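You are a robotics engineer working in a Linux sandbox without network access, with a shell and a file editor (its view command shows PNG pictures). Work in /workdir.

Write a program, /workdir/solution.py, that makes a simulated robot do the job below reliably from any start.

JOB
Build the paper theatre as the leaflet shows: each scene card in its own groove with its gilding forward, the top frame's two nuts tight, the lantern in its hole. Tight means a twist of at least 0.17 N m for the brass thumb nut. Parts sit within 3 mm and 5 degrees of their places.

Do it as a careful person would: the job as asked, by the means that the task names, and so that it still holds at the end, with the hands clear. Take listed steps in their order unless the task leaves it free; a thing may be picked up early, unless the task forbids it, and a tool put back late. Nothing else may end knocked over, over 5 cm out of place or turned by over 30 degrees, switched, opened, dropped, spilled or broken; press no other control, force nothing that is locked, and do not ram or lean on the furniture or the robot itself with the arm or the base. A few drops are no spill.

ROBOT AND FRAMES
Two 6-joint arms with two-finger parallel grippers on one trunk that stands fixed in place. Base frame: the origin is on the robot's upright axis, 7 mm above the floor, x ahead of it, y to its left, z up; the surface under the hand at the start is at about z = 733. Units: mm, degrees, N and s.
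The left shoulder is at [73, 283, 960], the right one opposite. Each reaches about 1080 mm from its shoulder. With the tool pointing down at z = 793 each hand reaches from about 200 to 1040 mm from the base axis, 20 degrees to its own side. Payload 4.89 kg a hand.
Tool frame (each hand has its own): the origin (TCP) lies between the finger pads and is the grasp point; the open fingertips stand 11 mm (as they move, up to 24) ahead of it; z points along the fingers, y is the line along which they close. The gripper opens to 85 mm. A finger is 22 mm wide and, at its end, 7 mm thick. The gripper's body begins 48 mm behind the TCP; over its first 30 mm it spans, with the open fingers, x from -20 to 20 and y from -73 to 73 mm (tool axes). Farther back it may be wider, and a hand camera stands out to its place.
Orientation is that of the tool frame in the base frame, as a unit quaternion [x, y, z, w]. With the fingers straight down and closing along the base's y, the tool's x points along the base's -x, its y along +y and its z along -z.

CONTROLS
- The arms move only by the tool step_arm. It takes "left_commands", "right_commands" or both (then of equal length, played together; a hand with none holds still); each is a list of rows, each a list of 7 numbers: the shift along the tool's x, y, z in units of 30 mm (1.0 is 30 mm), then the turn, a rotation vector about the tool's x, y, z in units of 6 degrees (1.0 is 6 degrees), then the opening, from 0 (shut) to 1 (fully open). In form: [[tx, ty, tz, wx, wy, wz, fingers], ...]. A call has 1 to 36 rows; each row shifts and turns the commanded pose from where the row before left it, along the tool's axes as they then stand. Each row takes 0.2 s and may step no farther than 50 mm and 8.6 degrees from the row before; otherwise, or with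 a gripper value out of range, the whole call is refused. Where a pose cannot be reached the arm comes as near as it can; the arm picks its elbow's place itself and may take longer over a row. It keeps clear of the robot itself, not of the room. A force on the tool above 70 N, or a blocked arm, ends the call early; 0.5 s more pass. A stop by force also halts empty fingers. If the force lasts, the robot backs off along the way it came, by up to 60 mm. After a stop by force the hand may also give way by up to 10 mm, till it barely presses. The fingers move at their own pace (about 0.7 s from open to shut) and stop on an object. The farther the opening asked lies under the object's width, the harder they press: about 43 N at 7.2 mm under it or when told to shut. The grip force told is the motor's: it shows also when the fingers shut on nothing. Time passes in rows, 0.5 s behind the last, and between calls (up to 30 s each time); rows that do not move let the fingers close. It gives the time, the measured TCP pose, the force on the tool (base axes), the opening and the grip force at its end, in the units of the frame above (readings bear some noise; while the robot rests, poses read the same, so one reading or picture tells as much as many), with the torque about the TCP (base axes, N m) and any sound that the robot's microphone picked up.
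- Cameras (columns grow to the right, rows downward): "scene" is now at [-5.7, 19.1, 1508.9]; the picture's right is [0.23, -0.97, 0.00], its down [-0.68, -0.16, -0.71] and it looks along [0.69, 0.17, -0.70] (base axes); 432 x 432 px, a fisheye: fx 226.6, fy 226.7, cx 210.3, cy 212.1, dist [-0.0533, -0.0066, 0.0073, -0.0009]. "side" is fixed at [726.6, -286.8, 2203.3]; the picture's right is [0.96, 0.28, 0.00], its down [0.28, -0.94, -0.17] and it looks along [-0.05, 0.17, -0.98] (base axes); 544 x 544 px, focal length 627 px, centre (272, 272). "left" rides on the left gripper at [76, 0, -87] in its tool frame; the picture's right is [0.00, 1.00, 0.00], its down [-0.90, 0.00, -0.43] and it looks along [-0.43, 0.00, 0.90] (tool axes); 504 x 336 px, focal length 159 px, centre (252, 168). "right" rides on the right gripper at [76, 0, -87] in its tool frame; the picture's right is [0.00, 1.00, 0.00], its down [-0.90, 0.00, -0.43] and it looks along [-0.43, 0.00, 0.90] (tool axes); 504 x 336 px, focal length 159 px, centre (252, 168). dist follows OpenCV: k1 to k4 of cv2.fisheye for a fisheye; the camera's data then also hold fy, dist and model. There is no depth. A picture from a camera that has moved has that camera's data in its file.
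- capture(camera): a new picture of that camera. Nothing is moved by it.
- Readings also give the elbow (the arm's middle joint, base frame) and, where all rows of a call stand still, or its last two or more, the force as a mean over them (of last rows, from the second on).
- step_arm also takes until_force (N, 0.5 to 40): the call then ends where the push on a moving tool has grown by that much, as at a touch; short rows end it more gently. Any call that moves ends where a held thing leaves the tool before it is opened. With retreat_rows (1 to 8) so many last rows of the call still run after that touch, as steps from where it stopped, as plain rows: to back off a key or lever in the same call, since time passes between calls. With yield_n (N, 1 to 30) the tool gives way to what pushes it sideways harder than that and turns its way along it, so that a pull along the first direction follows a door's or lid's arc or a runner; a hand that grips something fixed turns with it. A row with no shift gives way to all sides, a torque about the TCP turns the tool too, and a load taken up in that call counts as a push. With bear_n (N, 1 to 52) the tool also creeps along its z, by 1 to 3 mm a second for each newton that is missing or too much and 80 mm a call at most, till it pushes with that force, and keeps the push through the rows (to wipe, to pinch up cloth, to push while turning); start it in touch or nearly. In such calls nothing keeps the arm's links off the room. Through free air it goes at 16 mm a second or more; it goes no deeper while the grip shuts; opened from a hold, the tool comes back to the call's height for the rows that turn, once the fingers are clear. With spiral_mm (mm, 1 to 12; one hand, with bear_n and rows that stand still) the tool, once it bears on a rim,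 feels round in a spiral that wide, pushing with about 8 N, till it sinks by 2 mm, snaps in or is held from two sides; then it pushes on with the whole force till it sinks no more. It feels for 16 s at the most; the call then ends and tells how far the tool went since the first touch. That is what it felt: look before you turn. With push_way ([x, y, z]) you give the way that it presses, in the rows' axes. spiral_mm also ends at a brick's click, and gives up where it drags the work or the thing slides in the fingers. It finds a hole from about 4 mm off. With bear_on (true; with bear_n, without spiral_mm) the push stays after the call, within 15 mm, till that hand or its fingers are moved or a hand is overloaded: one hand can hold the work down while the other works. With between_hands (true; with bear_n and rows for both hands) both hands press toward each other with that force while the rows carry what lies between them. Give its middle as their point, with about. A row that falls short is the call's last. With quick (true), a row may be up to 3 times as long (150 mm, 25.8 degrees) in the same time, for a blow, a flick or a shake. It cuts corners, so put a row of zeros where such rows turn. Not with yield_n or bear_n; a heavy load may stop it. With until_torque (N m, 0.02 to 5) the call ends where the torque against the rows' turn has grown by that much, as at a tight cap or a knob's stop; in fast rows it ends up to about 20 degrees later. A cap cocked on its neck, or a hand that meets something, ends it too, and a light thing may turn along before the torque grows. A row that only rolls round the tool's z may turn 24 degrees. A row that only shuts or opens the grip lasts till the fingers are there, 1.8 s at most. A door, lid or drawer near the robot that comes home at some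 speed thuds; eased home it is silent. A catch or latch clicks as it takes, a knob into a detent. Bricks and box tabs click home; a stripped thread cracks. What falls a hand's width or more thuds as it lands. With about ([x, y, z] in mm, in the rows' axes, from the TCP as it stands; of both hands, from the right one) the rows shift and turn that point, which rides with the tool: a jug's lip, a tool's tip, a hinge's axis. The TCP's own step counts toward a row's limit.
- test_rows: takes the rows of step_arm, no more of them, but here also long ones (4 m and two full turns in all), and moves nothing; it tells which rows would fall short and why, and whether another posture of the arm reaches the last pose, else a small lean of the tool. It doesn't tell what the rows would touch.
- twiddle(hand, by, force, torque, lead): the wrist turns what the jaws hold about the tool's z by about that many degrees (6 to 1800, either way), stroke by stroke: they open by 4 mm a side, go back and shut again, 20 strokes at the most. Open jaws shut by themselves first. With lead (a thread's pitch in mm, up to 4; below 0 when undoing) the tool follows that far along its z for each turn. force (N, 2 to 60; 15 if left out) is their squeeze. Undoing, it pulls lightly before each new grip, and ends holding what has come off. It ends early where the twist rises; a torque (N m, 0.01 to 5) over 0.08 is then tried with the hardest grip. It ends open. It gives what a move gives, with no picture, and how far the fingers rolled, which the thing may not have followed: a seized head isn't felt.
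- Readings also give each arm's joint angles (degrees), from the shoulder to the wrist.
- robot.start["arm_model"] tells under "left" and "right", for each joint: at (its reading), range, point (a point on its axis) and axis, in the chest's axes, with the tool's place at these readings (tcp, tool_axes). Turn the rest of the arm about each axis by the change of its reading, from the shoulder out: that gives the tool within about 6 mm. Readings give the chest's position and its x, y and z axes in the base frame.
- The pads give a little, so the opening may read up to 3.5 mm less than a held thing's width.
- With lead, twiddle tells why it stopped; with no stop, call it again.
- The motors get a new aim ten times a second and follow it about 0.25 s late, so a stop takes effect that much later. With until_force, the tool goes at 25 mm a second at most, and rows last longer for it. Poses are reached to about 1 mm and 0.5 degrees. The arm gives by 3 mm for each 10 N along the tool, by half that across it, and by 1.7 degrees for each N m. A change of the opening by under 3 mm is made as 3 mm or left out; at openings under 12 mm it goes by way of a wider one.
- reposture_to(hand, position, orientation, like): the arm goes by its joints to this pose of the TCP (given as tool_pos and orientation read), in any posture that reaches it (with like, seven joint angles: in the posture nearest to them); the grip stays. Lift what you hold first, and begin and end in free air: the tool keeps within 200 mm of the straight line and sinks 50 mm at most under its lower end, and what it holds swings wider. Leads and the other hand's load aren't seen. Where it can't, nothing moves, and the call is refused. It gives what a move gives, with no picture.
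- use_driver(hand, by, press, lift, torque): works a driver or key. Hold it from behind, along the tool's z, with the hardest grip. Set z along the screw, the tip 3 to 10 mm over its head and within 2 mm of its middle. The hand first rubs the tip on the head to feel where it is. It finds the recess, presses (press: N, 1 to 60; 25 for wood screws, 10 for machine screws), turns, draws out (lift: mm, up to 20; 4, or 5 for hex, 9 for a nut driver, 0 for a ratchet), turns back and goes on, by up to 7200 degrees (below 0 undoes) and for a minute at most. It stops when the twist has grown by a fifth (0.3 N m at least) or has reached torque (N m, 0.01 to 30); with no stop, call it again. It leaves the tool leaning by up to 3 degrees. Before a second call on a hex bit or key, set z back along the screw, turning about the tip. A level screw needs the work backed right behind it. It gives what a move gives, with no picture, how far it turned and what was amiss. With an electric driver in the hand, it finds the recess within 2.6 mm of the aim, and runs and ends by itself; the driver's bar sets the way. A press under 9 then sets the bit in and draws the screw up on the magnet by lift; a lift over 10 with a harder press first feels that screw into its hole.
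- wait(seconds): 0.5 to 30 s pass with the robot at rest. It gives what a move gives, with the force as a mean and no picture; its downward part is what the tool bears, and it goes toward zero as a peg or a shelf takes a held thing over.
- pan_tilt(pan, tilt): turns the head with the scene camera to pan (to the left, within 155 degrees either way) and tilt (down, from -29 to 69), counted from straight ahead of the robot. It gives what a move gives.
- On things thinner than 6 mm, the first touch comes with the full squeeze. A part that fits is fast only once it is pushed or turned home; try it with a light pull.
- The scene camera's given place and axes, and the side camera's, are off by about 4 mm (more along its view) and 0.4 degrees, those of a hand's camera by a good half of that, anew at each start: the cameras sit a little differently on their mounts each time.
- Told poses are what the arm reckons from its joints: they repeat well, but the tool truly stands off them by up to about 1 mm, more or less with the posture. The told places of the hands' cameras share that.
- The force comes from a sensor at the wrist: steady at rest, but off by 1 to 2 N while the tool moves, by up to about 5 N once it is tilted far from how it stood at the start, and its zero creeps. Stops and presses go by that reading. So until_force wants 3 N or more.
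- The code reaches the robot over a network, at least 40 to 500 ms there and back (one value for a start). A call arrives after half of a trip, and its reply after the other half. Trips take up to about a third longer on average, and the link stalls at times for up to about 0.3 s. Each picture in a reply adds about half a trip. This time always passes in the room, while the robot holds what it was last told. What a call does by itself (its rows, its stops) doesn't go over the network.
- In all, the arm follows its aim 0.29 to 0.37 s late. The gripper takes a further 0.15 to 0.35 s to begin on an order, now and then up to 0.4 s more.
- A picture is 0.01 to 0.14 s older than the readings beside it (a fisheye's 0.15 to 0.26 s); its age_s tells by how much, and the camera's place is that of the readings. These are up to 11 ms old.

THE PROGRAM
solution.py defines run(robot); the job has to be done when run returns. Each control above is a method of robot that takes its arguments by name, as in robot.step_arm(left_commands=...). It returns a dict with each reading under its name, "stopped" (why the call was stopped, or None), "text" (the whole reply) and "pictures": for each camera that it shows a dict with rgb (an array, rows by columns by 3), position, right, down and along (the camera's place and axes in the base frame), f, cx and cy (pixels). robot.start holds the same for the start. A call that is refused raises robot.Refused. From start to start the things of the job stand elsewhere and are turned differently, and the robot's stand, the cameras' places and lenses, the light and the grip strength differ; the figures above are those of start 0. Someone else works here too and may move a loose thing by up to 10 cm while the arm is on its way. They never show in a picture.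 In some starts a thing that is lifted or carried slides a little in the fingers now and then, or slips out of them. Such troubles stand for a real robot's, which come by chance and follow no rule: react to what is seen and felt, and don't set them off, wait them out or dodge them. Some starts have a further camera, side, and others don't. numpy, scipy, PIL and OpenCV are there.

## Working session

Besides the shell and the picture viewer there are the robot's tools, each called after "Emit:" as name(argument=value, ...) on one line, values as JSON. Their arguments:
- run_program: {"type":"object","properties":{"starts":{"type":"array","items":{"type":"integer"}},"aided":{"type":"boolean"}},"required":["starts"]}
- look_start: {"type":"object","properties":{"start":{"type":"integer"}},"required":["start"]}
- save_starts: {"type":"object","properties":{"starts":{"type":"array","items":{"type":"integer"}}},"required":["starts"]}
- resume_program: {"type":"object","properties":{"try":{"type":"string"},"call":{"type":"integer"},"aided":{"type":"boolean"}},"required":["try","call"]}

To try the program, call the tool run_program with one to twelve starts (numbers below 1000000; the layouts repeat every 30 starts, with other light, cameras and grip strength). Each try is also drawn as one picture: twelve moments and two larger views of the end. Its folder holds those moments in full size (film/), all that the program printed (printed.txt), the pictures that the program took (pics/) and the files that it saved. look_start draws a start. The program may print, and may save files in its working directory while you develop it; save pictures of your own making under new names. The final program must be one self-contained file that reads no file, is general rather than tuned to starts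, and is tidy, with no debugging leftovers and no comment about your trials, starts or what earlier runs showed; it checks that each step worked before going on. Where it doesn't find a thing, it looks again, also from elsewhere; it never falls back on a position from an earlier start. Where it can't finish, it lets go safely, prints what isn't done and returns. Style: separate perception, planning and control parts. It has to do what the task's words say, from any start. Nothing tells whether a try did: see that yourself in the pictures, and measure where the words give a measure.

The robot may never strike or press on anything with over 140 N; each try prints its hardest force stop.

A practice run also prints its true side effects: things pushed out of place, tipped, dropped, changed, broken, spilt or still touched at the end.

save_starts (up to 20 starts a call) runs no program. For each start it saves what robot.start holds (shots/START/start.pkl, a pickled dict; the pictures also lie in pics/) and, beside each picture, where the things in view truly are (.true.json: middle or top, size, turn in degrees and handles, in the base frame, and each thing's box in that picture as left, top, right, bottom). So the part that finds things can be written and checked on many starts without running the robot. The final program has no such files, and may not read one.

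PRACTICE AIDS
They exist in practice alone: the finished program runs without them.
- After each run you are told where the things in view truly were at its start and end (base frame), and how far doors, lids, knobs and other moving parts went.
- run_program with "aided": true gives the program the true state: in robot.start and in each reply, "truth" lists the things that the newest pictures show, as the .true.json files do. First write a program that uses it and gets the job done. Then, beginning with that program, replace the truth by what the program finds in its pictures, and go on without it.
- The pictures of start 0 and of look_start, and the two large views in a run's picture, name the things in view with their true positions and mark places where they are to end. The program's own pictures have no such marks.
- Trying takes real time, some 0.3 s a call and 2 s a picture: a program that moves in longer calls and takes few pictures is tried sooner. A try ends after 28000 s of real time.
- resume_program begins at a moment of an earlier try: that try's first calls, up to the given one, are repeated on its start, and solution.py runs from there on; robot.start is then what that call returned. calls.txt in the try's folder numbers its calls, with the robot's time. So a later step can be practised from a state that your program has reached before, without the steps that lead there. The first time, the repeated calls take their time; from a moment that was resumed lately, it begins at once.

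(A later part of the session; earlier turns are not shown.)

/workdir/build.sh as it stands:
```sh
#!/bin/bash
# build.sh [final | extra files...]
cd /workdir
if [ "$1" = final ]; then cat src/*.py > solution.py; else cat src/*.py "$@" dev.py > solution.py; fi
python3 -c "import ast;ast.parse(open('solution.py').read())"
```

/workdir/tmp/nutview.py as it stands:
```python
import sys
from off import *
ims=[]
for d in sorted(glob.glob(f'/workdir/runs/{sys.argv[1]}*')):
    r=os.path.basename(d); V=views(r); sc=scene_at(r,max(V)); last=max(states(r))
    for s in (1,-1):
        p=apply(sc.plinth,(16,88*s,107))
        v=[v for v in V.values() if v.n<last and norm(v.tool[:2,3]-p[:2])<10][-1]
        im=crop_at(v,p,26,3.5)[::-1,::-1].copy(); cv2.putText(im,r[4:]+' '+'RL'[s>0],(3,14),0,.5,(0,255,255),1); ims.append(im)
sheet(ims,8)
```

```bash
cd /workdir && cat src/00_about.py src/20_kit.py src/50_control.py src/60_job.py
```

```text
"""Builds the paper theatre in the leaflet's order: the two grooved walls, the seven scene cards
from the back to the front, the top frame, its two thumb nuts and the lantern.

The hand cameras find every part, and measure it again in the hand, by fitting its edges to the
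pictures. Parts go in under a light force and are checked in their seats by sight or by touch.
"""
# ======================================================================================
# The kit and the hand. Each part's origin is the middle of its top. The plinth's x axis
# points to the back of the stage, its y axis to the left.
# ======================================================================================

PLINTH_HEIGHT = 18.0
STAGE_X = 16.0  # the middle of the walls, the studs and the middle groove
STUD_Y, STUD_TOP, STUD_RADIUS = 88.0, 110.0, 2.55
LANTERN_HOLE = (-71.1, 42.1)
WALL_Y, WALL_HEIGHT, WALL_TOP = 69.2, 96.0, 88.0
GROOVE_PITCH, GROOVE_WIDTH = 16.0, 4.4
GROOVES = GROOVE_PITCH * np.arange(3, -4, -1)  # from the back to the front
CARD_WIDTH, CARD_HEIGHT = 134.0, 86.0
FRAME_THICKNESS, FRAME_BAR = 9.0, 17.0
FRAME_TOP = WALL_TOP + FRAME_THICKNESS
NUT_HEIGHT, NUT_HEAD, NUT_RADIUS = 14.0, 9.0, 12.2
THREAD_PITCH, THREAD_TURNS = 1.0, 6.0  # from where a nut rests on its stud down to the frame
TIGHT = 0.18  # N m; the twist that a nut has to show, a little above the 0.17 that is asked for
TIGHTEST = 0.28  # N m; a tight nut is turned on up to this twist, or till the fingers slip
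LANTERN_HEIGHT, LANTERN_PEG = 67.0, 7.0
LANTERN_RADIUS, LANTERN_POST = 7.5, 2.6  # the radii of its cap and foot, and of its post
RACK_HEIGHT = 20.0
RACK_FLOOR = 5.0  # walls, cards and the lantern stand this far above the table

# The leaflet's order, from the back groove to the front one. Each card's colour is given
# as the logarithm of its red, green and blue against those of the plinth.
CARDS = {"sky": (0.14, 0.3, 0.64), "hill": (0.57, 0.37, 0.68), "town": (0.1, 0.64, 0.62),
         "forest": (0.28, 0.55, 0.09), "fence": (0.97, 0.58, 0.09), "curtain": (0.84, 0.09, 0.02),
         "arch": (1.14, 1.09, 0.93)}
# The width of the bars beside a card's window, and how far under its top they stand free.
SIDE_BARS = {"hill": (11, 19), "town": (11, 19), "forest": (11, 19), "fence": (11, 19),
             "curtain": (19, 52), "arch": (11, 48)}
GLASS, PEWTER = (1.08, 0.95, 0.43), (0.65, 0.66, 0.62)  # the lantern's colours


def line(a, b, spacing=4.0, trim=1.5, bright=0):
    """Edge samples from a to b: point, direction, and the brighter side as seen from above
    (1 left, -1 right, 0 either)."""
    a, b = np.asarray(a, float), np.asarray(b, float)
    length, way = norm(b - a), unit(b - a)
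    count = max(1, int((length - 2 * trim) / spacing) + 1)
    at = np.linspace(trim, length - trim, count) if count > 1 else np.array([length / 2])
    return np.c_[a + at[:, None] * way, np.tile(way, (count, 1)), np.full(count, bright)]


def circle(x, y, z, radius, count=20, bright=0):
    """Edge samples round a level circle; bright is 1 if the inside is the brighter side."""
    a = np.linspace(0, 2 * np.pi, count, endpoint=False)
    c, s, zero = np.cos(a), np.sin(a), np.zeros(count)
    return np.c_[x + radius * c, y + radius * s, z + zero, -s, c, zero, bright + zero]


def flanks(eye, low, high, spacing, x=0.0, y=0.0):
    """The two outlines of an upright rod or cone whose ends are given as (z, radius)."""
    across = np.cross(unit([eye[0] - x, eye[1] - y, 0]), [0, 0, 1])
    return np.vstack([line(*(side * radius * across + (x, y, z) for z, radius in (low, high)),
                           spacing, 0) for side in (1, -1)])


def near_rim(eye, z, radius, count, facing=0.6):
    """The part of a level circle that faces the eye, by this cosine at least."""
    rim = circle(0, 0, z, radius, count)
    return rim[unit(rim[:, :2]) @ unit(eye[:2]) > facing]


def rectangle(half_x, half_y, x=0.0, y=0.0):
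    return [(x + half_x, y + half_y), (x - half_x, y + half_y),
            (x - half_x, y - half_y), (x + half_x, y - half_y)]


def prism(eye, corners, depth, spacing=4.0, trim=1.5, bright=0, foot=False, uprights=False):
    """Visible edges of an upright prism whose top (z = 0) has the material to the left of
    its corners. Top edges that a narrow side face would blur are left out."""
    corners = np.c_[corners, np.zeros(len(corners))]
    sides = list(zip(corners, np.roll(corners, -1, 0)))
    facing = [np.cross(unit(b - a), [0, 0, 1]) @ (eye - a) for a, b in sides]
    down, edges = np.array([0, 0, -depth]), [np.zeros((0, 7))]
    for i, (a, b) in enumerate(sides):
        width = facing[i] * depth / (eye[2] + depth) / max(eye[2], 1.0)
        if width < 0.002:
            edges.append(line(a, b, spacing, trim, bright))
        elif width > 0.025 and not bright:
            edges.append(line(a, b, spacing, trim))
        if foot and facing[i] > 0:
            edges.append(line(a + down, b + down, spacing, trim))
        if uprights and (facing[i] > 0) != (facing[i - 1] > 0):
            edges.append(line(a, a + down, 2 * spacing, 4))
    return np.vstack(edges)


def disc(radius, span):
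    """Boxes that together fill an upright cylinder, as an octagon."""
    box = Box.spanning((-0.92 * radius, 0.92 * radius), (-0.38 * radius, 0.38 * radius), span)
    return [box.moved(turn(z=yaw)) for yaw in range(0, 180, 45)]


class Plinth:
    boxes = [Box.spanning((-86, 86), (-100, 100), (-PLINTH_HEIGHT, 0))] + [
        Box.spanning((STAGE_X - 2, STAGE_X + 2), (y - 2, y + 2), (0, STUD_TOP))
        for y in (STUD_Y, -STUD_Y)]
    battens = [Box.spanning((-x, x), (-y, y), (-PLINTH_HEIGHT, -7)) for x, y in ((100, 60), (40, 114))]

    @staticmethod
    def edges(eye):
        edges = [prism(eye, rectangle(86, 100), PLINTH_HEIGHT, 6, 8, bright=-1),
                 circle(*LANTERN_HOLE, 0, 9.5, bright=1)]
        for side in (1, -1):
            slot = rectangle(62.7, 7.6, STAGE_X, side * WALL_Y)
            edges += [line((*a, 0), (*b, 0), 6, 4, bright=-1)
                      for a, b in zip(slot, slot[1:] + slot[:1])]
            edges.append(flanks(eye, (8, STUD_RADIUS), (106, STUD_RADIUS), 5, STAGE_X, side * STUD_Y))
        return np.vstack(edges)


class Wall:
    """Its length lies along y; the grooves face -x."""
    boxes = [Box.spanning((-7, 7), (-62, 62), (-WALL_HEIGHT, 0))]
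    solid = [Box.spanning((-1, 7), (-62, 62), (-WALL_HEIGHT, 0))] + [
        Box.spanning((-7, 0), (y - 5.8, y + 5.8), (-WALL_HEIGHT, 0))
        for y in GROOVE_PITCH * np.arange(-3.5, 4)]

    @staticmethod
    def edges(eye):
        edges = [prism(eye, rectangle(7, 62), WALL_HEIGHT, 3, 2, foot=True, uprights=True)]
        half = GROOVE_WIDTH / 2
        to_groove = np.abs(edges[0][:, 1, None] - GROOVES).min(1)
        edges[0] = edges[0][(edges[0][:, 0] > -6.9) | (to_groove > half + 1.5)]
        for y in GROOVES:
            edges.append(line((-1, y - half, 0), (-1, y + half, 0), 4, 1.5))
            for side in (half, -half):
                edges.append(line((-7, y + side, 0), (-1, y + side, 0), 1.5, 2))
                if eye[0] < -40:
                    edges.append(line((-7, y + side, -5), (-7, y + side, -65), 12, 0))
        return np.vstack(edges)


class Card:
    """Its width lies along y; the gilding faces -x."""
    boxes = [Box.spanning((-1.5, 1.5), (-67, 67), (-CARD_HEIGHT, 0))]
    leeway = 1.0  # pixels; blur makes the thin top look wider

    @staticmethod
    def edges(eye):
        edges = prism(eye, rectangle(1.5, 67), CARD_HEIGHT, 3, 1.5, foot=True, uprights=True)
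        corners = np.abs(edges[:, 3]) > 0.5  # seen edge-on, only these tell how the card hangs
        return np.repeat(edges, 1 + corners * np.where(edges[:, 2] < 0, 5, 1), 0)


class Frame:
    boxes = [Box.spanning(x, y, (-FRAME_THICKNESS, 0)) for x, y in (
        ((-66, -49), (-99, 99)), ((49, 66), (-99, 99)),
        ((-66, 66), (56, 99)), ((-66, 66), (-99, -56)))]

    @staticmethod
    def edges(eye):
        return np.vstack([prism(eye, rectangle(66, 99), FRAME_THICKNESS, 4, 5, bright=1),
                          prism(eye, rectangle(49, 56)[::-1], FRAME_THICKNESS, 4, 4, bright=1),
                          circle(0, STUD_Y, 0, 3.5, 10, -1), circle(0, -STUD_Y, 0, 3.5, 10, -1)])


class Nut:
    """A knurled head with a boss under it."""
    UPTURNED = shift(z=-NUT_HEIGHT) @ turn(y=180)
    boxes = [Box.spanning((-12.5, 12.5), (-12.5, 12.5), (-NUT_HEIGHT, 0))]
    solid = [Box.spanning((-8, 8), (-8, 8), (-NUT_HEIGHT, -1.5))]
    leeway = 1.0

    @staticmethod
    def edges(eye):
        if eye[2] > -5:
            edges, far = [circle(0, 0, -1.2, NUT_RADIUS, 32), circle(0, 0, 0, 2.7, 10, -1)], -9.5
        else:
            edges, far = [circle(0, 0, -NUT_HEAD, NUT_RADIUS, 32), circle(0, 0, -NUT_HEIGHT, 7.8, 20),
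                          circle(0, 0, -NUT_HEIGHT, 2.7, 10, 1)], -1.2
        if norm(eye[:2]) > 0.4 * abs(eye[2]):
            edges.append(near_rim(eye, far, NUT_RADIUS, 24))
        if norm(eye[:2]) > 2 * abs(eye[2]):
            edges.append(flanks(eye, (-8.5, NUT_RADIUS), (-1.5, NUT_RADIUS), 1))
        return np.vstack(edges)


class Lantern:
    """From the top: a pointed cap, the glass, the post, a round foot and the peg."""
    boxes = [Box.spanning((-7.5, 7.5), (-7.5, 7.5), (-LANTERN_HEIGHT, 0))]
    solid = [Box.spanning((-2.4, 2.4), (-2.4, 2.4), (-7, -2.5)), *disc(7.8, (-8.2, -7.2)),
             *disc(5.1, (-19.5, -7)), Box.spanning((-2, 2), (-2, 2), (-58, -19))]

    @staticmethod
    def edges(eye):
        cap, glass, foot = (-7.4, LANTERN_RADIUS), (-19.5, 4.9), (-60, LANTERN_RADIUS)
        edges = [*(near_rim(eye, *rim, 24) for rim in (cap, glass, foot)),
                 flanks(eye, (-19, 5), (-9, 6.6), 2),
                 flanks(eye, (-47, LANTERN_POST), (-25, LANTERN_POST), 2.7)]
        if norm(eye[:2]) < 1.3 * (eye[2] + LANTERN_HEIGHT):  # from above, the far rims show, too
            edges += [near_rim(-eye, z, LANTERN_RADIUS, 20, -0.5) for z in (-7.4, -58.5)]
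        else:
            edges += [near_rim(eye, -58, LANTERN_RADIUS, 20), near_rim(eye, -LANTERN_HEIGHT, 3, 20),
                      flanks(eye, foot, (-58, LANTERN_RADIUS), 1), flanks(eye, (-66, 3), (-63, 3), 1.5)]
        return np.vstack(edges)


class Leaflet:
    """It leans back, towards +x; its origin is the middle of its lower edge."""
    SHEET = turn(y=-63) @ shift(148.5)
    boxes = [Box.spanning((-148.5, 148.5), (-210, 210), (-3, 0)).moved(SHEET)]

    @classmethod
    def edges(cls, eye):
        corners = apply(cls.SHEET, np.c_[rectangle(148.5, 210), np.zeros(4)])
        return np.vstack([line(a, b, 8, 5, 1) for a, b in zip(corners, np.roll(corners, -1, 0))])


SHAPES = {**dict.fromkeys(CARDS, Card), "wall": Wall, "leaflet": Leaflet, "frame": Frame,
          "lantern": Lantern, "nut": Nut}
KIT = [*SHAPES, "wall", "nut"]


class Group:
    """Several shapes that stand fixed against each other, as (shape, pose). Cards have play in
    their grooves, so they only hide edges and add none."""

    def __init__(self, members):
        self.members = list(members)
        self.boxes = [box.moved(pose) for shape, pose in self.members for box in shape.boxes]
        self.solid = [box.moved(pose) for shape, pose in self.members
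                      for box in getattr(shape, "solid", shape.boxes)]

    def edges(self, eye):
        edges = [(shape.edges(apply(inv(pose), eye)), pose)
                 for shape, pose in self.members if shape is not Card]
        return np.vstack([np.c_[apply(pose, own[:, :3]), own[:, 3:6] @ pose[:3, :3].T, own[:, 6]]
                          for own, pose in edges])


class OpenHand:
    """The outline of the open gripper as its own camera sees it, in the tool frame."""
    boxes = []
    LINES = (((10.8, 42.6, 7.6), (11.1, 47.4, 7.4), 2), ((7.8, 42.0, 9.2), (-6.2, 43.5, 12.7), 3),
             ((-11.5, 43.15, 4.8), (-11.7, 43.2, -22.45), 3),
             ((17.87, 30.4, -48.03), (17.54, 21.47, -58.45), 1.4),
             ((10.98, 8.69, -48.87), (10.87, 14.66, -48.81), 1.4),
             ((11.35, 2.02, -50.64), (11.37, 6.75, -49.37), 1.4),
             ((12.46, 73.24, -41.81), (11.72, 71.06, -64.92), 1.7),
             ((18.61, 37.87, -56.92), (18.57, 29.25, -67.08), 1.8),
             ((7.76, 55.0, 1.6), (7.42, 55.53, -20.1), 4))
    BRIGHT = (1, -1, -1, -1, 1, 1, 1, 1, 1)

    @classmethod
    def edges(cls, eye):
        half = np.vstack([line(a, b, spacing, 0, bright)
                          for (a, b, spacing), bright in zip(cls.LINES, cls.BRIGHT)])
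        return np.vstack([half, half * [1, -1, 1, 1, -1, 1, -1]])


def tip_reach(opening):
    """How far the fingertips stand ahead of the TCP; the fingers swing on parallel links."""
    return np.sqrt(57.15 ** 2 - (opening / 2 - 5.5) ** 2) - 32.5


def finger_boxes(opening):
    """The gripper's moving parts and palm in the tool frame."""
    tip, y = tip_reach(opening), opening / 2
    boxes = [Box.spanning((-20, 20), (-38, 38), (-90, -48))]
    for s in (1, -1):
        boxes += [Box.spanning((-11, 11), (s * y, s * (y + 7)), (tip - 38, tip)),
                  Box.spanning((-8, 8), (s * y, s * (y + 14)), (tip - 38, tip - 6)),
                  Box.spanning((-20, 20), (s * min(y + 1, 20), s * (y + 33)), (-60, tip - 38)),
                  Box.spanning((-14, 14), (0, s * min(y + 50, 74)), (-90, tip - 58))]
    return boxes


CAMERA_MOUNT = shift(75.5, 0, -87) @ turn(y=-25.5) @ turn(z=90)
WRIST_BOXES = [Box.spanning((-38, 38), (-38, 38), (-250, -78)),
               Box.spanning((30, 98), (-25, 25), (-120, -76))]


# ======================================================================================
# Control: one arm's moves, grips and pictures
# ======================================================================================

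FULL_OPENING = 85.0
LIGHT_SQUEEZE, HARD_SQUEEZE = 15, 60  # N


@dataclass
class Hold:
    """A thing in a hand, with its pose in the tool frame as picked up and as last measured."""
    thing: Thing
    grip: Grip
    picked: np.ndarray
    measured: np.ndarray


class Arm:
    def __init__(self, robot, readings, side):
        self.robot, self.readings, self.side = robot, readings, side
        self.sign = 1 if side == "left" else -1
        self.kinematics = Kinematics(robot.start, side)
        self.mount, self.roll, self.grey = CAMERA_MOUNT, 0.0, np.zeros(3)
        self.asked_opening = min(self.opening, FULL_OPENING)
        self.hold = None

    @property
    def load(self):
        """The boxes of what the hand carries, in the tool frame."""
        return moved(self.hold.thing.shape.boxes, self.hold.measured) if self.hold else []

    @property
    def opening(self):
        return self.readings[f"{self.side}_grip_width"]

    @property
    def wrist(self):
        return self.readings[f"{self.side}_joint angles"][-1]

    @property
    def pose(self):
        rotation = Rotation.from_quat(self.readings[f"{self.side}_orientation"]).as_matrix()
        return pose_of(rotation, self.readings[f"{self.side}_tool_pos"]) @ turn(z=self.roll)
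< truncated lines 326-611 >
...in the fingers now; False if it is not seen there."""
        hold = arm.hold
        if not hold.grip.fits(arm.opening):
            raise Slipped(f"the part slipped out of the {arm.side} hand")
        measured = measure_in_hand(view, hold.thing.shape, hold.picked, hold.grip.slides)
        if measured is not None:
            hold.measured = measured
        return measured is not None

    @staticmethod
    def let_go(arm, away=(0, 0, 30)):
        arm.grip(arm.hold.grip.release)
        arm.hold = None
        arm.move(shift(*away) @ arm.pose, stride=8)

    def set_down(self, arm, place=None):
        """Set the held thing down, by default where it came from."""
        hold = arm.hold
        hold.thing.pose = place = self.scene.resting_place(hold.thing) if place is None else place
        self.travel(arm, raised(place @ inv(hold.measured), 45))
        self.check_hold(arm, arm.look())
        for dx in (0, 0.8, -0.8, 1.6, -1.6, 2.4, -2.4):  # feeling for the rack's slot
            goal = place @ shift(dx) @ inv(hold.measured)
            arm.settle(raised(goal, arm.pose[2, 3] + 5 - goal[2, 3]))
            arm.sink(goal[2, 3] - 3)
            if arm.pose[2, 3] < goal[2, 3] + 8:
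                break
        self.let_go(arm)

    def hand_over(self, first, second):
        """Hold a part that was picked up lying upright, and take it by its top with the other
        hand; False if that failed and it was laid down again."""
        giver, taker, thing = first.arm, second.arm, first.arm.hold.thing
        self.travel(giver, self.scene.plinth @ first.seat @ first.grasp)
        view = giver.look()
        self.check_hold(giver, view)
        upright = Thing(thing.kind, giver.pose @ giver.hold.measured)
        taker.grip(second.grip.opening)
        taker.move(*route(self.scene, taker.pose, stand_off(upright, upright.pose @ second.grasp), []))
        guesses = [giver.pose @ giver.hold.picked, upright.pose]
        upright.pose = measure_between_hands([view, taker.look()], thing.shape, guesses)
        if not self.close_on(upright, second, upright.pose @ second.grasp):
            self.set_down(giver, thing.pose)
            return False
        taker.hold.thing, thing.fallen = thing, ()
        self.let_go(giver, -60 * giver.pose[:3, 2])
        return True

    def draw_upright(self, wall, leaning, plan):
        """Hook a finger over the top of a wall in a leaning pose, draw it upright between the
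        fingers and take it; False if that failed."""
        arm, path = plan.arm, hooking_path(leaning, plan)
        self.scene.loose.remove(wall)
        arm.grip(plan.grip.opening)
        self.travel(arm, raised(path[0], 20))
        if any(arm.creep(pose, 8) for pose in path):
            arm.move(raised(arm.pose, 40), stride=6)
            return False
        return self.take(wall, plan, wall.pose @ plan.grasp)

    def fetch(self, thing, seats):
        """Get a thing into a hand that can put it in one of seats(grasp), and tell that hand's
        plan; None if the thing has to be looked for again."""
        scene = self.scene
        if plan := plan_transfer(self.arms, scene, thing, seating_grips(thing), seats):
            if thing.shape is Frame:  # in the hand, it will hide the theatre
                self.travel(plan.arm, raised(scene.plinth @ plan.seat @ plan.grasp, 45))
                scene.update_plinth(plan.arm.look())
            return plan if self.pick(thing, plan) else None
        if thing.shape is Wall and 5 < tilt_of(thing.stance) < 45:
            leaning, foot = thing.pose, level(thing.pose @ shift(z=-WALL_HEIGHT))
            thing.pose, thing.fallen = raised(foot, WALL_HEIGHT + 4), ()
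            if plan := plan_transfer(self.arms, scene, thing, seating_grips(thing), seats):
                return plan if self.draw_upright(thing, leaning, plan) else None
        elif plans := plan_hand_over(self.arms, scene, thing, seats):
            return plans[1] if self.pick(thing, plans[0]) and self.hand_over(*plans) else None
        elif plan := plan_shifting(self.arms, scene, thing):
            if self.pick(thing, plan):
                self.set_down(plan.arm, scene.plinth @ plan.seat)
            return None
        raise Trouble("the part cannot be reached")

    # ---- putting in ----

    def line_up(self, arm, seat, entry, aside):
        """Bring the held part over its seat, a little above where it enters, and tell the tool's
        pose that seats it. The first look is from aside, where the part hides less of the theatre."""
        scene, hold = self.scene, arm.hold

        def above(pose):
            return raised(pose, 30) if arm.carries(Lantern) else cruising(pose, scene.plinth, arm.load)

        self.travel(arm, above(scene.plinth @ shift(y=aside) @ seat @ inv(hold.measured)))
        view = arm.look()
        self.check_hold(arm, view)
        scene.update_plinth(view, moved(arm.load, view.tool))
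        goal = scene.plinth @ seat @ inv(hold.measured)
        arm.move(above(goal), raised(goal, entry + 13), stride=15)
        view = arm.look()
        if hold.thing.shape not in (Wall, Card):  # their edges now mingle with the theatre's
            self.check_hold(arm, view)
        scene.update_plinth(view, moved(arm.load, view.tool))
        return scene.plinth @ seat @ inv(hold.measured)

    def seat_heights(self, hold, seat):
        """The TCP's height with the held part in its seat: if it still lay in the fingers as it was
        picked up, and as far as it has slid down since."""
        heights = [(self.scene.plinth @ seat @ inv(held))[2, 3] for held in (hold.picked, hold.measured)]
        return heights[0], max(heights)

    def insert(self, arm, seat, entry, aside):
        """Lower the held part into its seat, which it enters so far above; False if it won't go."""
        hold, shape = arm.hold, arm.hold.thing.shape
        for attempt, (dx, dy) in enumerate(PEG_NUDGES if shape is Lantern else NUDGES):
            goal = self.line_up(arm, seat, entry, aside)
            goal = shift(*self.scene.plinth[:3, :3] @ (dx, dy, 0)) @ goal
            as_picked, goal[2, 3] = self.seat_heights(hold, seat)
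            arm.settle(raised(goal, entry + 8))
            if not arm.sink(goal[2, 3] + max(entry - 7, 2)):
                if not arm.sink(goal[2, 3] + 9, 6, 4.0):
                    arm.sink(as_picked + hold.grip.short)
            elif shape is Nut:
                self.check_hold(arm, arm.look())  # it may have slid, and be on its stud already
                _, goal[2, 3] = self.seat_heights(hold, seat)
                if attempt and arm.pose[2, 3] > goal[2, 3] + hold.grip.drop:
                    arm.bear(8, spiral_mm=4)
            *off, above = (arm.pose - goal)[:3, 3]
            if above < hold.grip.drop and norm(off) < 6.5:
                return True
            arm.move(raised(arm.pose, max(entry + 8 - above, 8)), stride=1.5)  # lest the theatre come along
        return False

    def feel_top(self, arm, place, wiggle=False):
        """Press lightly with shut fingers at a place of the plinth's frame, and tell how far above
        it they meet something. With wiggle, they work down what has caught on the way."""
        top = apply(self.scene.plinth @ place, (0, 0, tip_reach(0)))
        touch = shift(*top) @ pointing_down(heading(arm.pose))
        arm.grip(0)
        if arm.opening > 1.5:
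            raise Trouble("the part sticks up out of its place")
        self.travel(arm, raised(touch, 26))
        for _ in range(4):
            arm.lower(top[2] - 3.5, 3)
            height = arm.pose[2, 3] - top[2]
            if height < 1.5:
                break
            if wiggle:
                arm.bear(8, spiral_mm=4)
                arm.move(raised(arm.pose, 6), raised(touch, height + 6), stride=15)
        arm.move(raised(touch, 30), stride=15)
        return height

    def check_seated(self, arm, kind, seat):
        """The pose in which a part stands in the theatre; None if it is not in its seat."""
        if SHAPES[kind] is Card:
            return seat if abs(self.feel_top(arm, seat)) < 2.5 else None
        if SHAPES[kind] is Frame:  # its holes may catch on the studs
            for y in (66, -66, 66):
                arm = self.arm_for(STAGE_X, y, FRAME_TOP + 55, rather=arm)
                if abs(self.feel_top(arm, shift(STAGE_X, y, FRAME_TOP), wiggle=True)) > 2.5:
                    return None
        x, y = seat[:2, 3]
        for dx, dy, z in ((30, -0.4 * y, 160), (0, 0, 190), (-30, -0.7 * y, 160)):
            arm = self.arm_for(x + dx, y + dy, z, rather=arm)
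            pose = self.scene.inspect(self.look_from(arm, x + dx, y + dy, z), kind, seat)
            if pose is not None and (np.abs(pose[:3, 3] - seat[:3, 3]) < (2, 2, 3)).all():
                return shift(*pose[:2, 3], seat[2, 3]) @ turn(z=yaw_of(pose))
        return None

    def put_in(self, plan, entry, aside):
        """Seat the held part and let go of it; if it then sits wrong, take it again and start over.
        False if it was put back or has fallen."""
        arm, thing = plan.arm, plan.arm.hold.thing
        for _ in range(4):
            if not self.insert(arm, plan.seat, entry, aside):
                self.set_down(arm)
                return False
            released, thing.fallen = arm.pose, ()
            self.let_go(arm)
            pose = self.check_seated(arm, thing.kind, plan.seat)
            if pose is not None:
                self.scene.built.append(Thing(thing.kind, pose))
                return True
            arm.grip(plan.grip.release)
            self.travel(arm, stand_off(thing, released))
            if not self.take(thing, plan, released):
                thing.pose = self.scene.plinth @ plan.seat
                return False
        raise Trouble("the part does not sit in its place")

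    def fit(self, kind, seats, entry, aside):
        """Fetch a part and put it in one of seats(grasp), which it enters so far above.
        aside(plan) tells where to look from before."""
        scene = self.scene
        for _ in range(12):
            thing = self.locate(kind, scene.plinth @ seats(np.eye(4))[0])
            try:
                plan = self.fetch(thing, seats)
                if plan and self.put_in(plan, entry, aside(plan)):
                    return
            except Slipped as slip:
                print(f"Looking for the {kind} again: {slip}.")
                for arm in self.arms:
                    if arm.hold:
                        thing.pose[:2, 3] = (arm.pose @ arm.hold.measured)[:2, 3]
                        arm.hold = None
            scene.doubt(thing)
        raise Trouble("the part could not be put in")

    def fit_wall(self, side):
        seat = shift(STAGE_X, side * WALL_Y, WALL_TOP) @ turn(z=90 * side)
        self.fit("wall", lambda grasp: [seat], WALL_HEIGHT - WALL_TOP, lambda plan: -25 * side)

    def fit_card(self, name):
        x = GROOVES[list(CARDS).index(name)]
        walls = [part.pose for part in self.scene.built if part.shape is Wall]
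        ends = [apply(wall, (-1, -x * np.sign(wall[1, 3]), 0)) for wall in walls]
        right, left = sorted(ends, key=lambda end: end[1])
        yaw = np.degrees(np.arctan2(right[0] - left[0], left[1] - right[1]))
        seat = shift(*(left + right)[:2] / 2, CARD_HEIGHT) @ turn(z=yaw)
        self.fit(name, lambda grasp: [seat], WALL_TOP, lambda plan: -25 * np.sign(plan.grasp[1, 0]))

    def fit_frame(self):
        seats = [shift(STAGE_X, 0, FRAME_TOP) @ turn(z=yaw) for yaw in (0, 180)]
        self.fit("frame", lambda grasp: seats, STUD_TOP - WALL_TOP, lambda plan: 0)

    def fit_nut(self, side):
        top = FRAME_TOP + THREAD_TURNS * THREAD_PITCH + NUT_HEIGHT
        self.fit("nut", facing_robot([shift(STAGE_X, side * STUD_Y, top)]),
                 STUD_TOP + NUT_HEIGHT - top, lambda plan: -25 * side)

    def fit_lantern(self):
        seat = shift(*LANTERN_HOLE, LANTERN_HEIGHT - LANTERN_PEG)
        self.fit("lantern", facing_robot([seat]), LANTERN_PEG, lambda plan: -25)

    # ---- the nuts ----

    def screw(self, nut, turns, squeeze):
        """Screw a nut down by so many turns, or till it is tight; tells whether it is."""
        scene, lowest = self.scene, FRAME_TOP + NUT_HEIGHT
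        arm, pose = plan_screwing(self.arms, scene.plinth @ nut.pose)
        arm.grip(GRIPS[Nut].opening)
        self.travel(arm, raised(pose, 35))
        scene.update_plinth(arm.look())
        pose = shift(*apply(scene.plinth, nut.pose[:3, 3])[:2] - pose[:2, 3], 0) @ pose
        arm.settle(raised(pose, 15), 0.6)
        wrist, offset, tight = arm.wrist, pose[2, 3] - nut.pose[2, 3], False
        for left in range(360 * turns, 0, -720):
            arm.move(pose_of(arm.pose[:3, :3], (*pose[:2, 3], offset + nut.pose[2, 3])), stride=6)
            rolled, twist = arm.twiddle(min(left, 720), TIGHT, squeeze)
            nut.pose[2, 3] = max(lowest, nut.pose[2, 3] - THREAD_PITCH * rolled / 360)
            if twist >= TIGHT:
                nut.pose[2, 3], tight = lowest, True
                arm.twiddle(90, TIGHTEST, HARD_SQUEEZE)
                break
        arm.move(raised(arm.pose, 30), stride=10)
        arm.unwind(wrist)
        return tight

    def tighten_nuts(self):
        """The studs stand outside the walls, so that one nut alone would lever the frame up.
        Both are run down to a turn short, and then tightened in turn, twice over."""
        first, second = (part for part in self.scene.built if part.shape is Nut)
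        for nut in (first, second):
            self.screw(nut, int(THREAD_TURNS) - 1, LIGHT_SQUEEZE)
        tight = {}
        for count, nut in enumerate((second, first) * 3, 1):
            tight[nut] = self.screw(nut, 5, HARD_SQUEEZE)
            if count >= 4 and all(tight.values()):
                return
        raise Trouble("a nut turns without getting tight")


def run(robot):
    job = Job(robot)
    steps = [("finding the parts", job.survey),
             ("the left wall", job.fit_wall, 1),
             ("the right wall", job.fit_wall, -1),
             *((f"the {name} card", job.fit_card, name) for name in CARDS),
             ("the top frame", job.fit_frame),
             ("the right nut", job.fit_nut, -1),
             ("the left nut", job.fit_nut, 1),
             ("tightening the nuts", job.tighten_nuts),
             ("the lantern", job.fit_lantern)]
    for done, (title, step, *arguments) in enumerate(steps):
        try:
            step(*arguments)
        except (Trouble, robot.Refused) as trouble:
            print(f"Stopped at {title}: {trouble}.")
            print(f"Not done: {', '.join(title for title, *_ in steps[done:])}.")
            break
    else:
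        print("The theatre is built.")
    try:
        job.withdraw()
    except (Trouble, robot.Refused) as trouble:
        print(f"The hands could not be cleared: {trouble}.")
```

```bash
cd /workdir && sed -n 40,400p src/50_control.py; sed -n 1,150p src/60_job.py
```

```text
    @property
    def pose(self):
        rotation = Rotation.from_quat(self.readings[f"{self.side}_orientation"]).as_matrix()
        return pose_of(rotation, self.readings[f"{self.side}_tool_pos"]) @ turn(z=self.roll)

    def near(self, pose):
        distance, angle = gap_between(self.pose, pose)
        return distance < 6 and angle < 2.5

    def carries(self, shape):
        return self.hold is not None and self.hold.thing.shape is shape

    def call(self, control, **arguments):
        reply = getattr(self.robot, control)(**arguments)
        self.readings.update(reply)
        return reply

    def look(self):
        picture = self.call("capture", camera=self.side)["pictures"][self.side]
        axes = np.array([picture[name] for name in ("right", "down", "along")]).T
        rotation = Rotation.from_matrix(axes @ CAMERA_MOUNT[:3, :3].T).as_matrix()
        tool = pose_of(rotation, self.pose[:3, 3]) @ turn(z=self.roll)
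        centre = np.array([picture["cx"], picture["cy"]]) - 0.5
        return View(picture["rgb"].astype(np.float32), picture["f"], centre, tool, self.mount,
                    self.opening, self.grey)

    def rows_for(self, motion, stride, still=0):
        """Rows for a straight motion that is given in the gripper's axes."""
        six = six_of(turn(z=self.roll) @ motion @ turn(z=-self.roll))
        count = int(max(1, np.ceil(norm(six[:3]) / stride), np.ceil(norm(six[3:]) / 8)))
        grip = self.asked_opening / FULL_OPENING
        rows = [[*(turn(*(six[3:] * k / count))[:3, :3].T @ six[:3] / count / 30),
                 *(six[3:] / count / 6), grip] for k in range(count)]
        return np.array(rows + [[0] * 6 + [grip]] * still).tolist()

    def play(self, rows, **options):
        """Run rows; tells why they were stopped, or None."""
        for first in range(0, len(rows), 36):
            commands = {f"{self.side}_commands": rows[first:first + 36]}
            stopped = self.call("step_arm", **commands, **options)["stopped"]
            if stopped and "left the tool" in stopped and self.hold:
                raise Slipped(f"the part slipped out of the {self.side} hand")
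            if stopped:
                return stopped
        return None

    def move(self, *stops, stride=40.0):
        """Go through free air, straight from one pose to the next."""
        rows, here = [], self.pose
        for stop in stops:
            if max(gap_between(here, stop)) > 0.5:
                rows, here = rows + self.rows_for(inv(here) @ stop, stride, still=1), stop
        stopped = self.play(rows)
        if not stopped and not self.near(stops[-1]):  # a push had held it off its aim at the start
            stopped = self.play(self.rows_for(inv(self.pose) @ stops[-1], 5), until_force=8)
        if not self.near(stops[-1]):
            raise FellShort(f"the {self.side} hand fell short: {stopped or 'out of reach'}")

    def settle(self, goal, within=0.25):
        """Take out the error that the readings still show. The arm ignores very small steps,
        so each correction comes with a hop."""
        for _ in range(6):
            miss = goal[:3, 3] - self.pose[:3, 3]
            if max(norm(miss[:2]), abs(miss[2]) / 3, gap_between(self.pose, goal)[1] / 0.6) < within:
                return
            self.move(raised(goal, 3), goal, stride=15)

    def creep(self, goal, force, stride=2.5):
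        """Go slowly to a pose; True if a touch ended it."""
        return bool(self.play(self.rows_for(inv(self.pose) @ goal, stride), until_force=force))

    def lower(self, height, force, stride=1.0, way=(0, 0, -1)):
        """Creep down to a height of the TCP; True if a touch ended it."""
        distance = (height - self.pose[2, 3]) / way[2]
        return self.creep(shift(*distance * np.array(way)) @ self.pose, force, stride)

    def bear(self, force, **options):
        """Push straight down with a steady force."""
        way = (turn(z=self.roll)[:3, :3] @ -self.pose[2, :3]).tolist()
        self.play(self.rows_for(np.eye(4), 1.0, still=4), bear_n=force, push_way=way, **options)

    def sink(self, height, force=4, stride=1.0):
        """Go down to a height of the TCP, lightly pushing past what only brushes the load;
        True if something bars the way."""
        while self.pose[2, 3] > height + 1 and self.lower(height, force, stride):
            touched = self.pose[2, 3]
            if touched > height + 1:
                self.bear(5)
                if self.pose[2, 3] > touched - 1.5:
                    return True
        return False

    def grip(self, opening):
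        """Drive the fingers to an opening and wait till they rest."""
        self.asked_opening = float(np.clip(opening, 0, FULL_OPENING))
        self.play(self.rows_for(np.eye(4), 1.0, still=4))

    def twiddle(self, degrees, torque, squeeze):
        """Screw a nut down till the twist reaches the torque. Tells how far the fingers rolled
        and the twist that stopped them, 0 if none did."""
        reply = self.call("twiddle", hand=self.side, by=degrees, lead=THREAD_PITCH, torque=torque,
                          force=squeeze)
        self.asked_opening = self.opening
        stopped = reply["stopped"] or ""
        slipping = re.search(r"at about ([\d.]+) N m", stopped)
        twist = float(slipping[1]) if slipping else torque * ("rose to the torque" in stopped)
        return reply["fingers rolled"], twist

    def unwind(self, wrist):
        """Roll the tool back to a reading of the last joint."""
        sense = self.kinematics.axes[-1] @ self.kinematics.tool[:3, 2]
        half = turn(z=sense * (wrist - self.wrist) / 2)
        self.move(self.pose @ half, self.pose @ half @ half)


# ======================================================================================
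# The job
# ======================================================================================

LOOKOUTS = [(x, y) for x in (-60, 130) for y in (0, 240, -240, 460, -460)]
FARTHEST_LOOK = 200.0  # behind this, the hand would come near the leaflet
# Shifts of the aim, try by try, for a part that does not go in.
NUDGES = ((0, 0), (0, 0), (0.7, 0), (-0.7, 0), (0, 1), (0, -1), (0, 2.2), (0, -2.2))
PEG_NUDGES = ((0, 0), (0, 0), (1.6, 0), (-1.6, 0), (0, 1.5), (0, -1.5), (3, 0), (-3, 0))


class Job:
    def __init__(self, robot):
        readings = dict(robot.start)
        self.arms = [Arm(robot, readings, side) for side in ("right", "left")]
        self.scene = None

    # ---- getting about ----

    def park(self, arm):
        spot_aside = shift(430, arm.sign * 520, self.scene.plinth[2, 3] + 300) @ pointing_down()
        if gap_between(arm.pose, spot_aside)[0] > 20:
            arm.move(*route(self.scene, arm.pose, spot_aside, arm.load))

    def other(self, arm):
        return self.arms[arm is self.arms[0]]

    def travel(self, arm, goal):
        """Take one hand to a pose, with the other out of its way. The lantern, which would
        roll far, is carried low."""
        self.park(self.other(arm))
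        arm.move(*route(self.scene, arm.pose, goal, arm.load, low=arm.carries(Lantern)))

    def look_from(self, arm, x, y, z, lean=0.0):
        """A picture with the TCP as near to this place over the plinth as the arm reaches."""
        self.travel(arm, within_reach(arm, self.scene.plinth @ shift(x, y, z) @ pointing_down(0, lean)))
        return arm.look()

    def arm_for(self, x, y, z, rather):
        """The arm that reaches this place over the plinth; if both or neither do, the one given."""
        place = self.scene.plinth @ shift(x, y, z) @ pointing_down()
        return max((rather, *self.arms), key=lambda arm: arm.kinematics.slack(place) > 10)

    def withdraw(self):
        """Put back what is still held and take both hands out of the way."""
        for arm in self.arms:
            if arm.hold:
                self.set_down(arm)
            elif arm.asked_opening < GRIPS[Card].release:
                arm.grip(GRIPS[Card].release)
        for arm in self.arms:
            self.park(arm)

    # ---- finding things ----

    def find_plinth(self):
        table = shift(z=735)
        for lookout in (None, (650, -60), (500, 200), (500, -300)):
            for arm in self.arms:
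                home = arm.pose
                if lookout:
                    arm.move(shift(*lookout, 1080) @ pointing_down())
                view = arm.look()
                arm.mount = view.mount = calibrate_mount([view])
                arm.move(home)
                for fit in spot([view], UPRIGHT[Plinth], table):
                    return level(fit.pose)
        raise Trouble("the plinth was not found")

    def survey(self):
        for arm in self.arms:
            arm.grip(FULL_OPENING)
        scene = self.scene = Scene(self.find_plinth())
        for arm in self.arms:
            views = [self.look_from(arm, x, arm.sign * y, z)
                     for x, y, z in ((20, 60, 190), (-100, 235, 150), (-20, 235, 155), (50, 235, 150))]
            arm.mount = calibrate_mount(views)
            for view in views:
                view.mount = arm.mount
            arm.roll, plinth = calibrate_roll(views, scene.plinth)
            for view in views:
                view.tool = view.tool @ turn(z=arm.roll)
            arm.grey = colour_at(views, apply(plinth, line((-40, 0, 0), (60, 0, 0), 8)[:, :3]))
            for view in views:
                view.grey = arm.grey
            scene.plinth = level(plinth)
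            scene.note(views, Wall)
            scene.note(views, Card, rows=[wall.pose[:3, 3] for wall in scene.known("wall")
                                          if (inv(plinth) @ wall.pose)[1, 3] * arm.sign > 0])
            if not scene.known("leaflet"):
                scene.note([self.look_from(arm, 0, arm.sign * 40, 190, 25)], Leaflet)
            for shape in (Frame, Lantern, Nut):
                scene.note(views, shape)
        scene.note_slots()

    def locate(self, kind, near):
        """The loose thing of a kind that is nearest to a pose. If that is in doubt or unknown,
        looks where it was last or is glimpsed, and then all round."""
        scene, visited = self.scene, []
        hints = scene.known(kind, near)
        if hints and hints[0].merit > GLIMPSED:
            return hints[0]
        last = hints[0].pose if hints else near
        lookouts = sorted(LOOKOUTS, key=lambda place: gap_between(scene.plinth @ shift(*place), last)[0])
        for _ in range(len(LOOKOUTS) + 4):
            places = [apply(inv(scene.plinth), hint.middle)[:2] for hint in hints] + lookouts
            places = [place for place in places if all(norm(place - seen) > 40 for seen in visited)]
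            if not places:
                break
            visited.append(np.array(places[0]))
            views = self.look_round(*places[0])
            scene.note(views, SHAPES[kind])
            scene.note_fallen(views, kind, last)
            hints = scene.known(kind, near)
            for thing in hints:
                if thing.fallen and norm(apply(inv(scene.plinth), thing.middle)[:2] - visited[-1]) > 90:
                    thing.merit = GLIMPSED
                if thing.merit > GLIMPSED:
                    scene.note_slots()
                    return thing
        raise Trouble("the part was not found")

    def look_round(self, x, y):
        """Pictures of a place of the plinth's frame from three sides."""
        arm = self.arm_for(x + 60, y, 190, rather=self.arms[int(y > 0)])
        arm.grip(FULL_OPENING)
        return [self.look_from(arm, min(x + dx, FARTHEST_LOOK), y + dy, z)
                for dx, dy, z in ((-20, 0, 190), (20, 45, 160), (75, -45, 150))]

    # ---- picking up and setting down ----

    @staticmethod
    def close_on(thing, plan, goal):
        """Close the fingers on a thing at a pose of the tool; False if they did not get it."""
        arm, grip, opening = plan.arm, plan.grip, plan.arm.asked_opening
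        near = stand_off(thing, goal, min(grip.depth + 8, 38, gap_between(arm.pose, goal)[0]))
        way = unit((goal - near)[:3, 3])
        arm.move(near)
        arm.settle(near, 0.6)
        if not arm.lower(goal[2, 3], 5, 2.5, way) or arm.pose[2, 3] < goal[2, 3] + 3.5:
            arm.grip(0)
            if grip.fits(arm.opening):
                off = six_of(inv(arm.pose) @ goal)
                picked = shift(off[0], 0, off[2]) @ inv(plan.grasp)
                arm.hold = Hold(thing, grip, picked, picked)
                return True
            arm.grip(opening)
        arm.move(near, raised(near, 20))
        return False
```

```bash
cd /workdir && ./py tmp/nutview.py 072 | tail -30; cat tmp/fv.py
```

```text
# fv.py RUN : nut close-ups (a.png) and last views (b.png) for final builds
import sys,glob,os,cv2,json,numpy as np
def sheet(ims,cols,out):
    h,w=ims[0].shape[:2]
    ims=ims+[np.zeros_like(ims[0])]*(-len(ims)%cols)
    cv2.imwrite(out,np.vstack([np.hstack(ims[i:i+cols]) for i in range(0,len(ims),cols)]))
A,B=[],[]
for d in sorted(glob.glob(f'/workdir/runs/{sys.argv[1]}*'),key=lambda d:int(d.split('start')[-1])):
    calls=[l.split()[-1] for l in open(d+'/calls.txt')]
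    pics=sorted((p for p in glob.glob(d+'/pics/*.png') if '/000_' not in p),key=lambda p:int(os.path.basename(p).split('_')[0]))
    caps=[i for i,c in enumerate(calls) if c=='capture']
    before=[]
    for i,c in enumerate(calls):
        if c=='twiddle':
            k=max(j for j,x in enumerate(caps) if x<i)
            if k not in before: before.append(k)
    print(os.path.basename(d),len(caps),len(pics),len(before))
    off=len(pics)-len(caps)
    for k in before[-2:]:
        im=cv2.imread(pics[k+off])[150:230,212:292]
        im=cv2.resize(im,None,fx=2.3,fy=2.3,interpolation=cv2.INTER_CUBIC)[::-1,::-1].copy()
        cv2.putText(im,d.split('_')[-1],(3,14),0,.5,(0,255,255),1); A.append(im)
    im=cv2.imread(pics[-1])[100:336,130:374]
    im=cv2.resize(im,None,fx=1.5,fy=1.5,interpolation=cv2.INTER_CUBIC)[::-1,::-1].copy()
    cv2.putText(im,d.split('_')[-1],(3,14),0,.5,(0,255,255),1); B.append(im)
sheet(A,8,'/workdir/tmp/a.png'); sheet(B,4,'/workdir/tmp/b.png')
```

View /workdir/tmp/a.png

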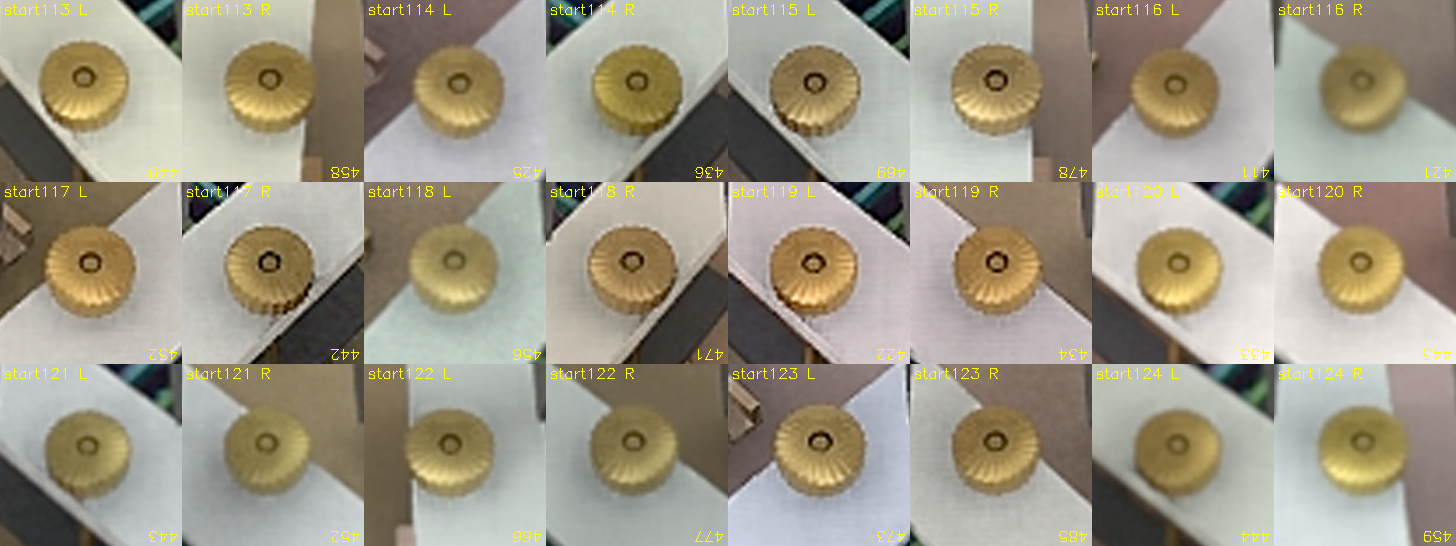

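```bash
cd /workdir && ./build.sh final && wc -l solution.py && awk 'length>110' solution.py | wc -l && grep -n "open(\|pickle\|truth\|imwrite\|print(" solution.py; python3 -m pyflakes solution.py 2>&1 | head; cp solution.py tmp/solution_073.py
```

```text
1995 solution.py
0
1900:                print(f"Looking for the {kind} again: {slip}.")
1987:            print(f"Stopped at {title}: {trouble}.")
1988:            print(f"Not done: {', '.join(title for title, *_ in steps[done:])}.")
1991:        print("The theatre is built.")
1995:        print(f"The hands could not be cleared: {trouble}.")
python3.13: No module named pyflakes
```

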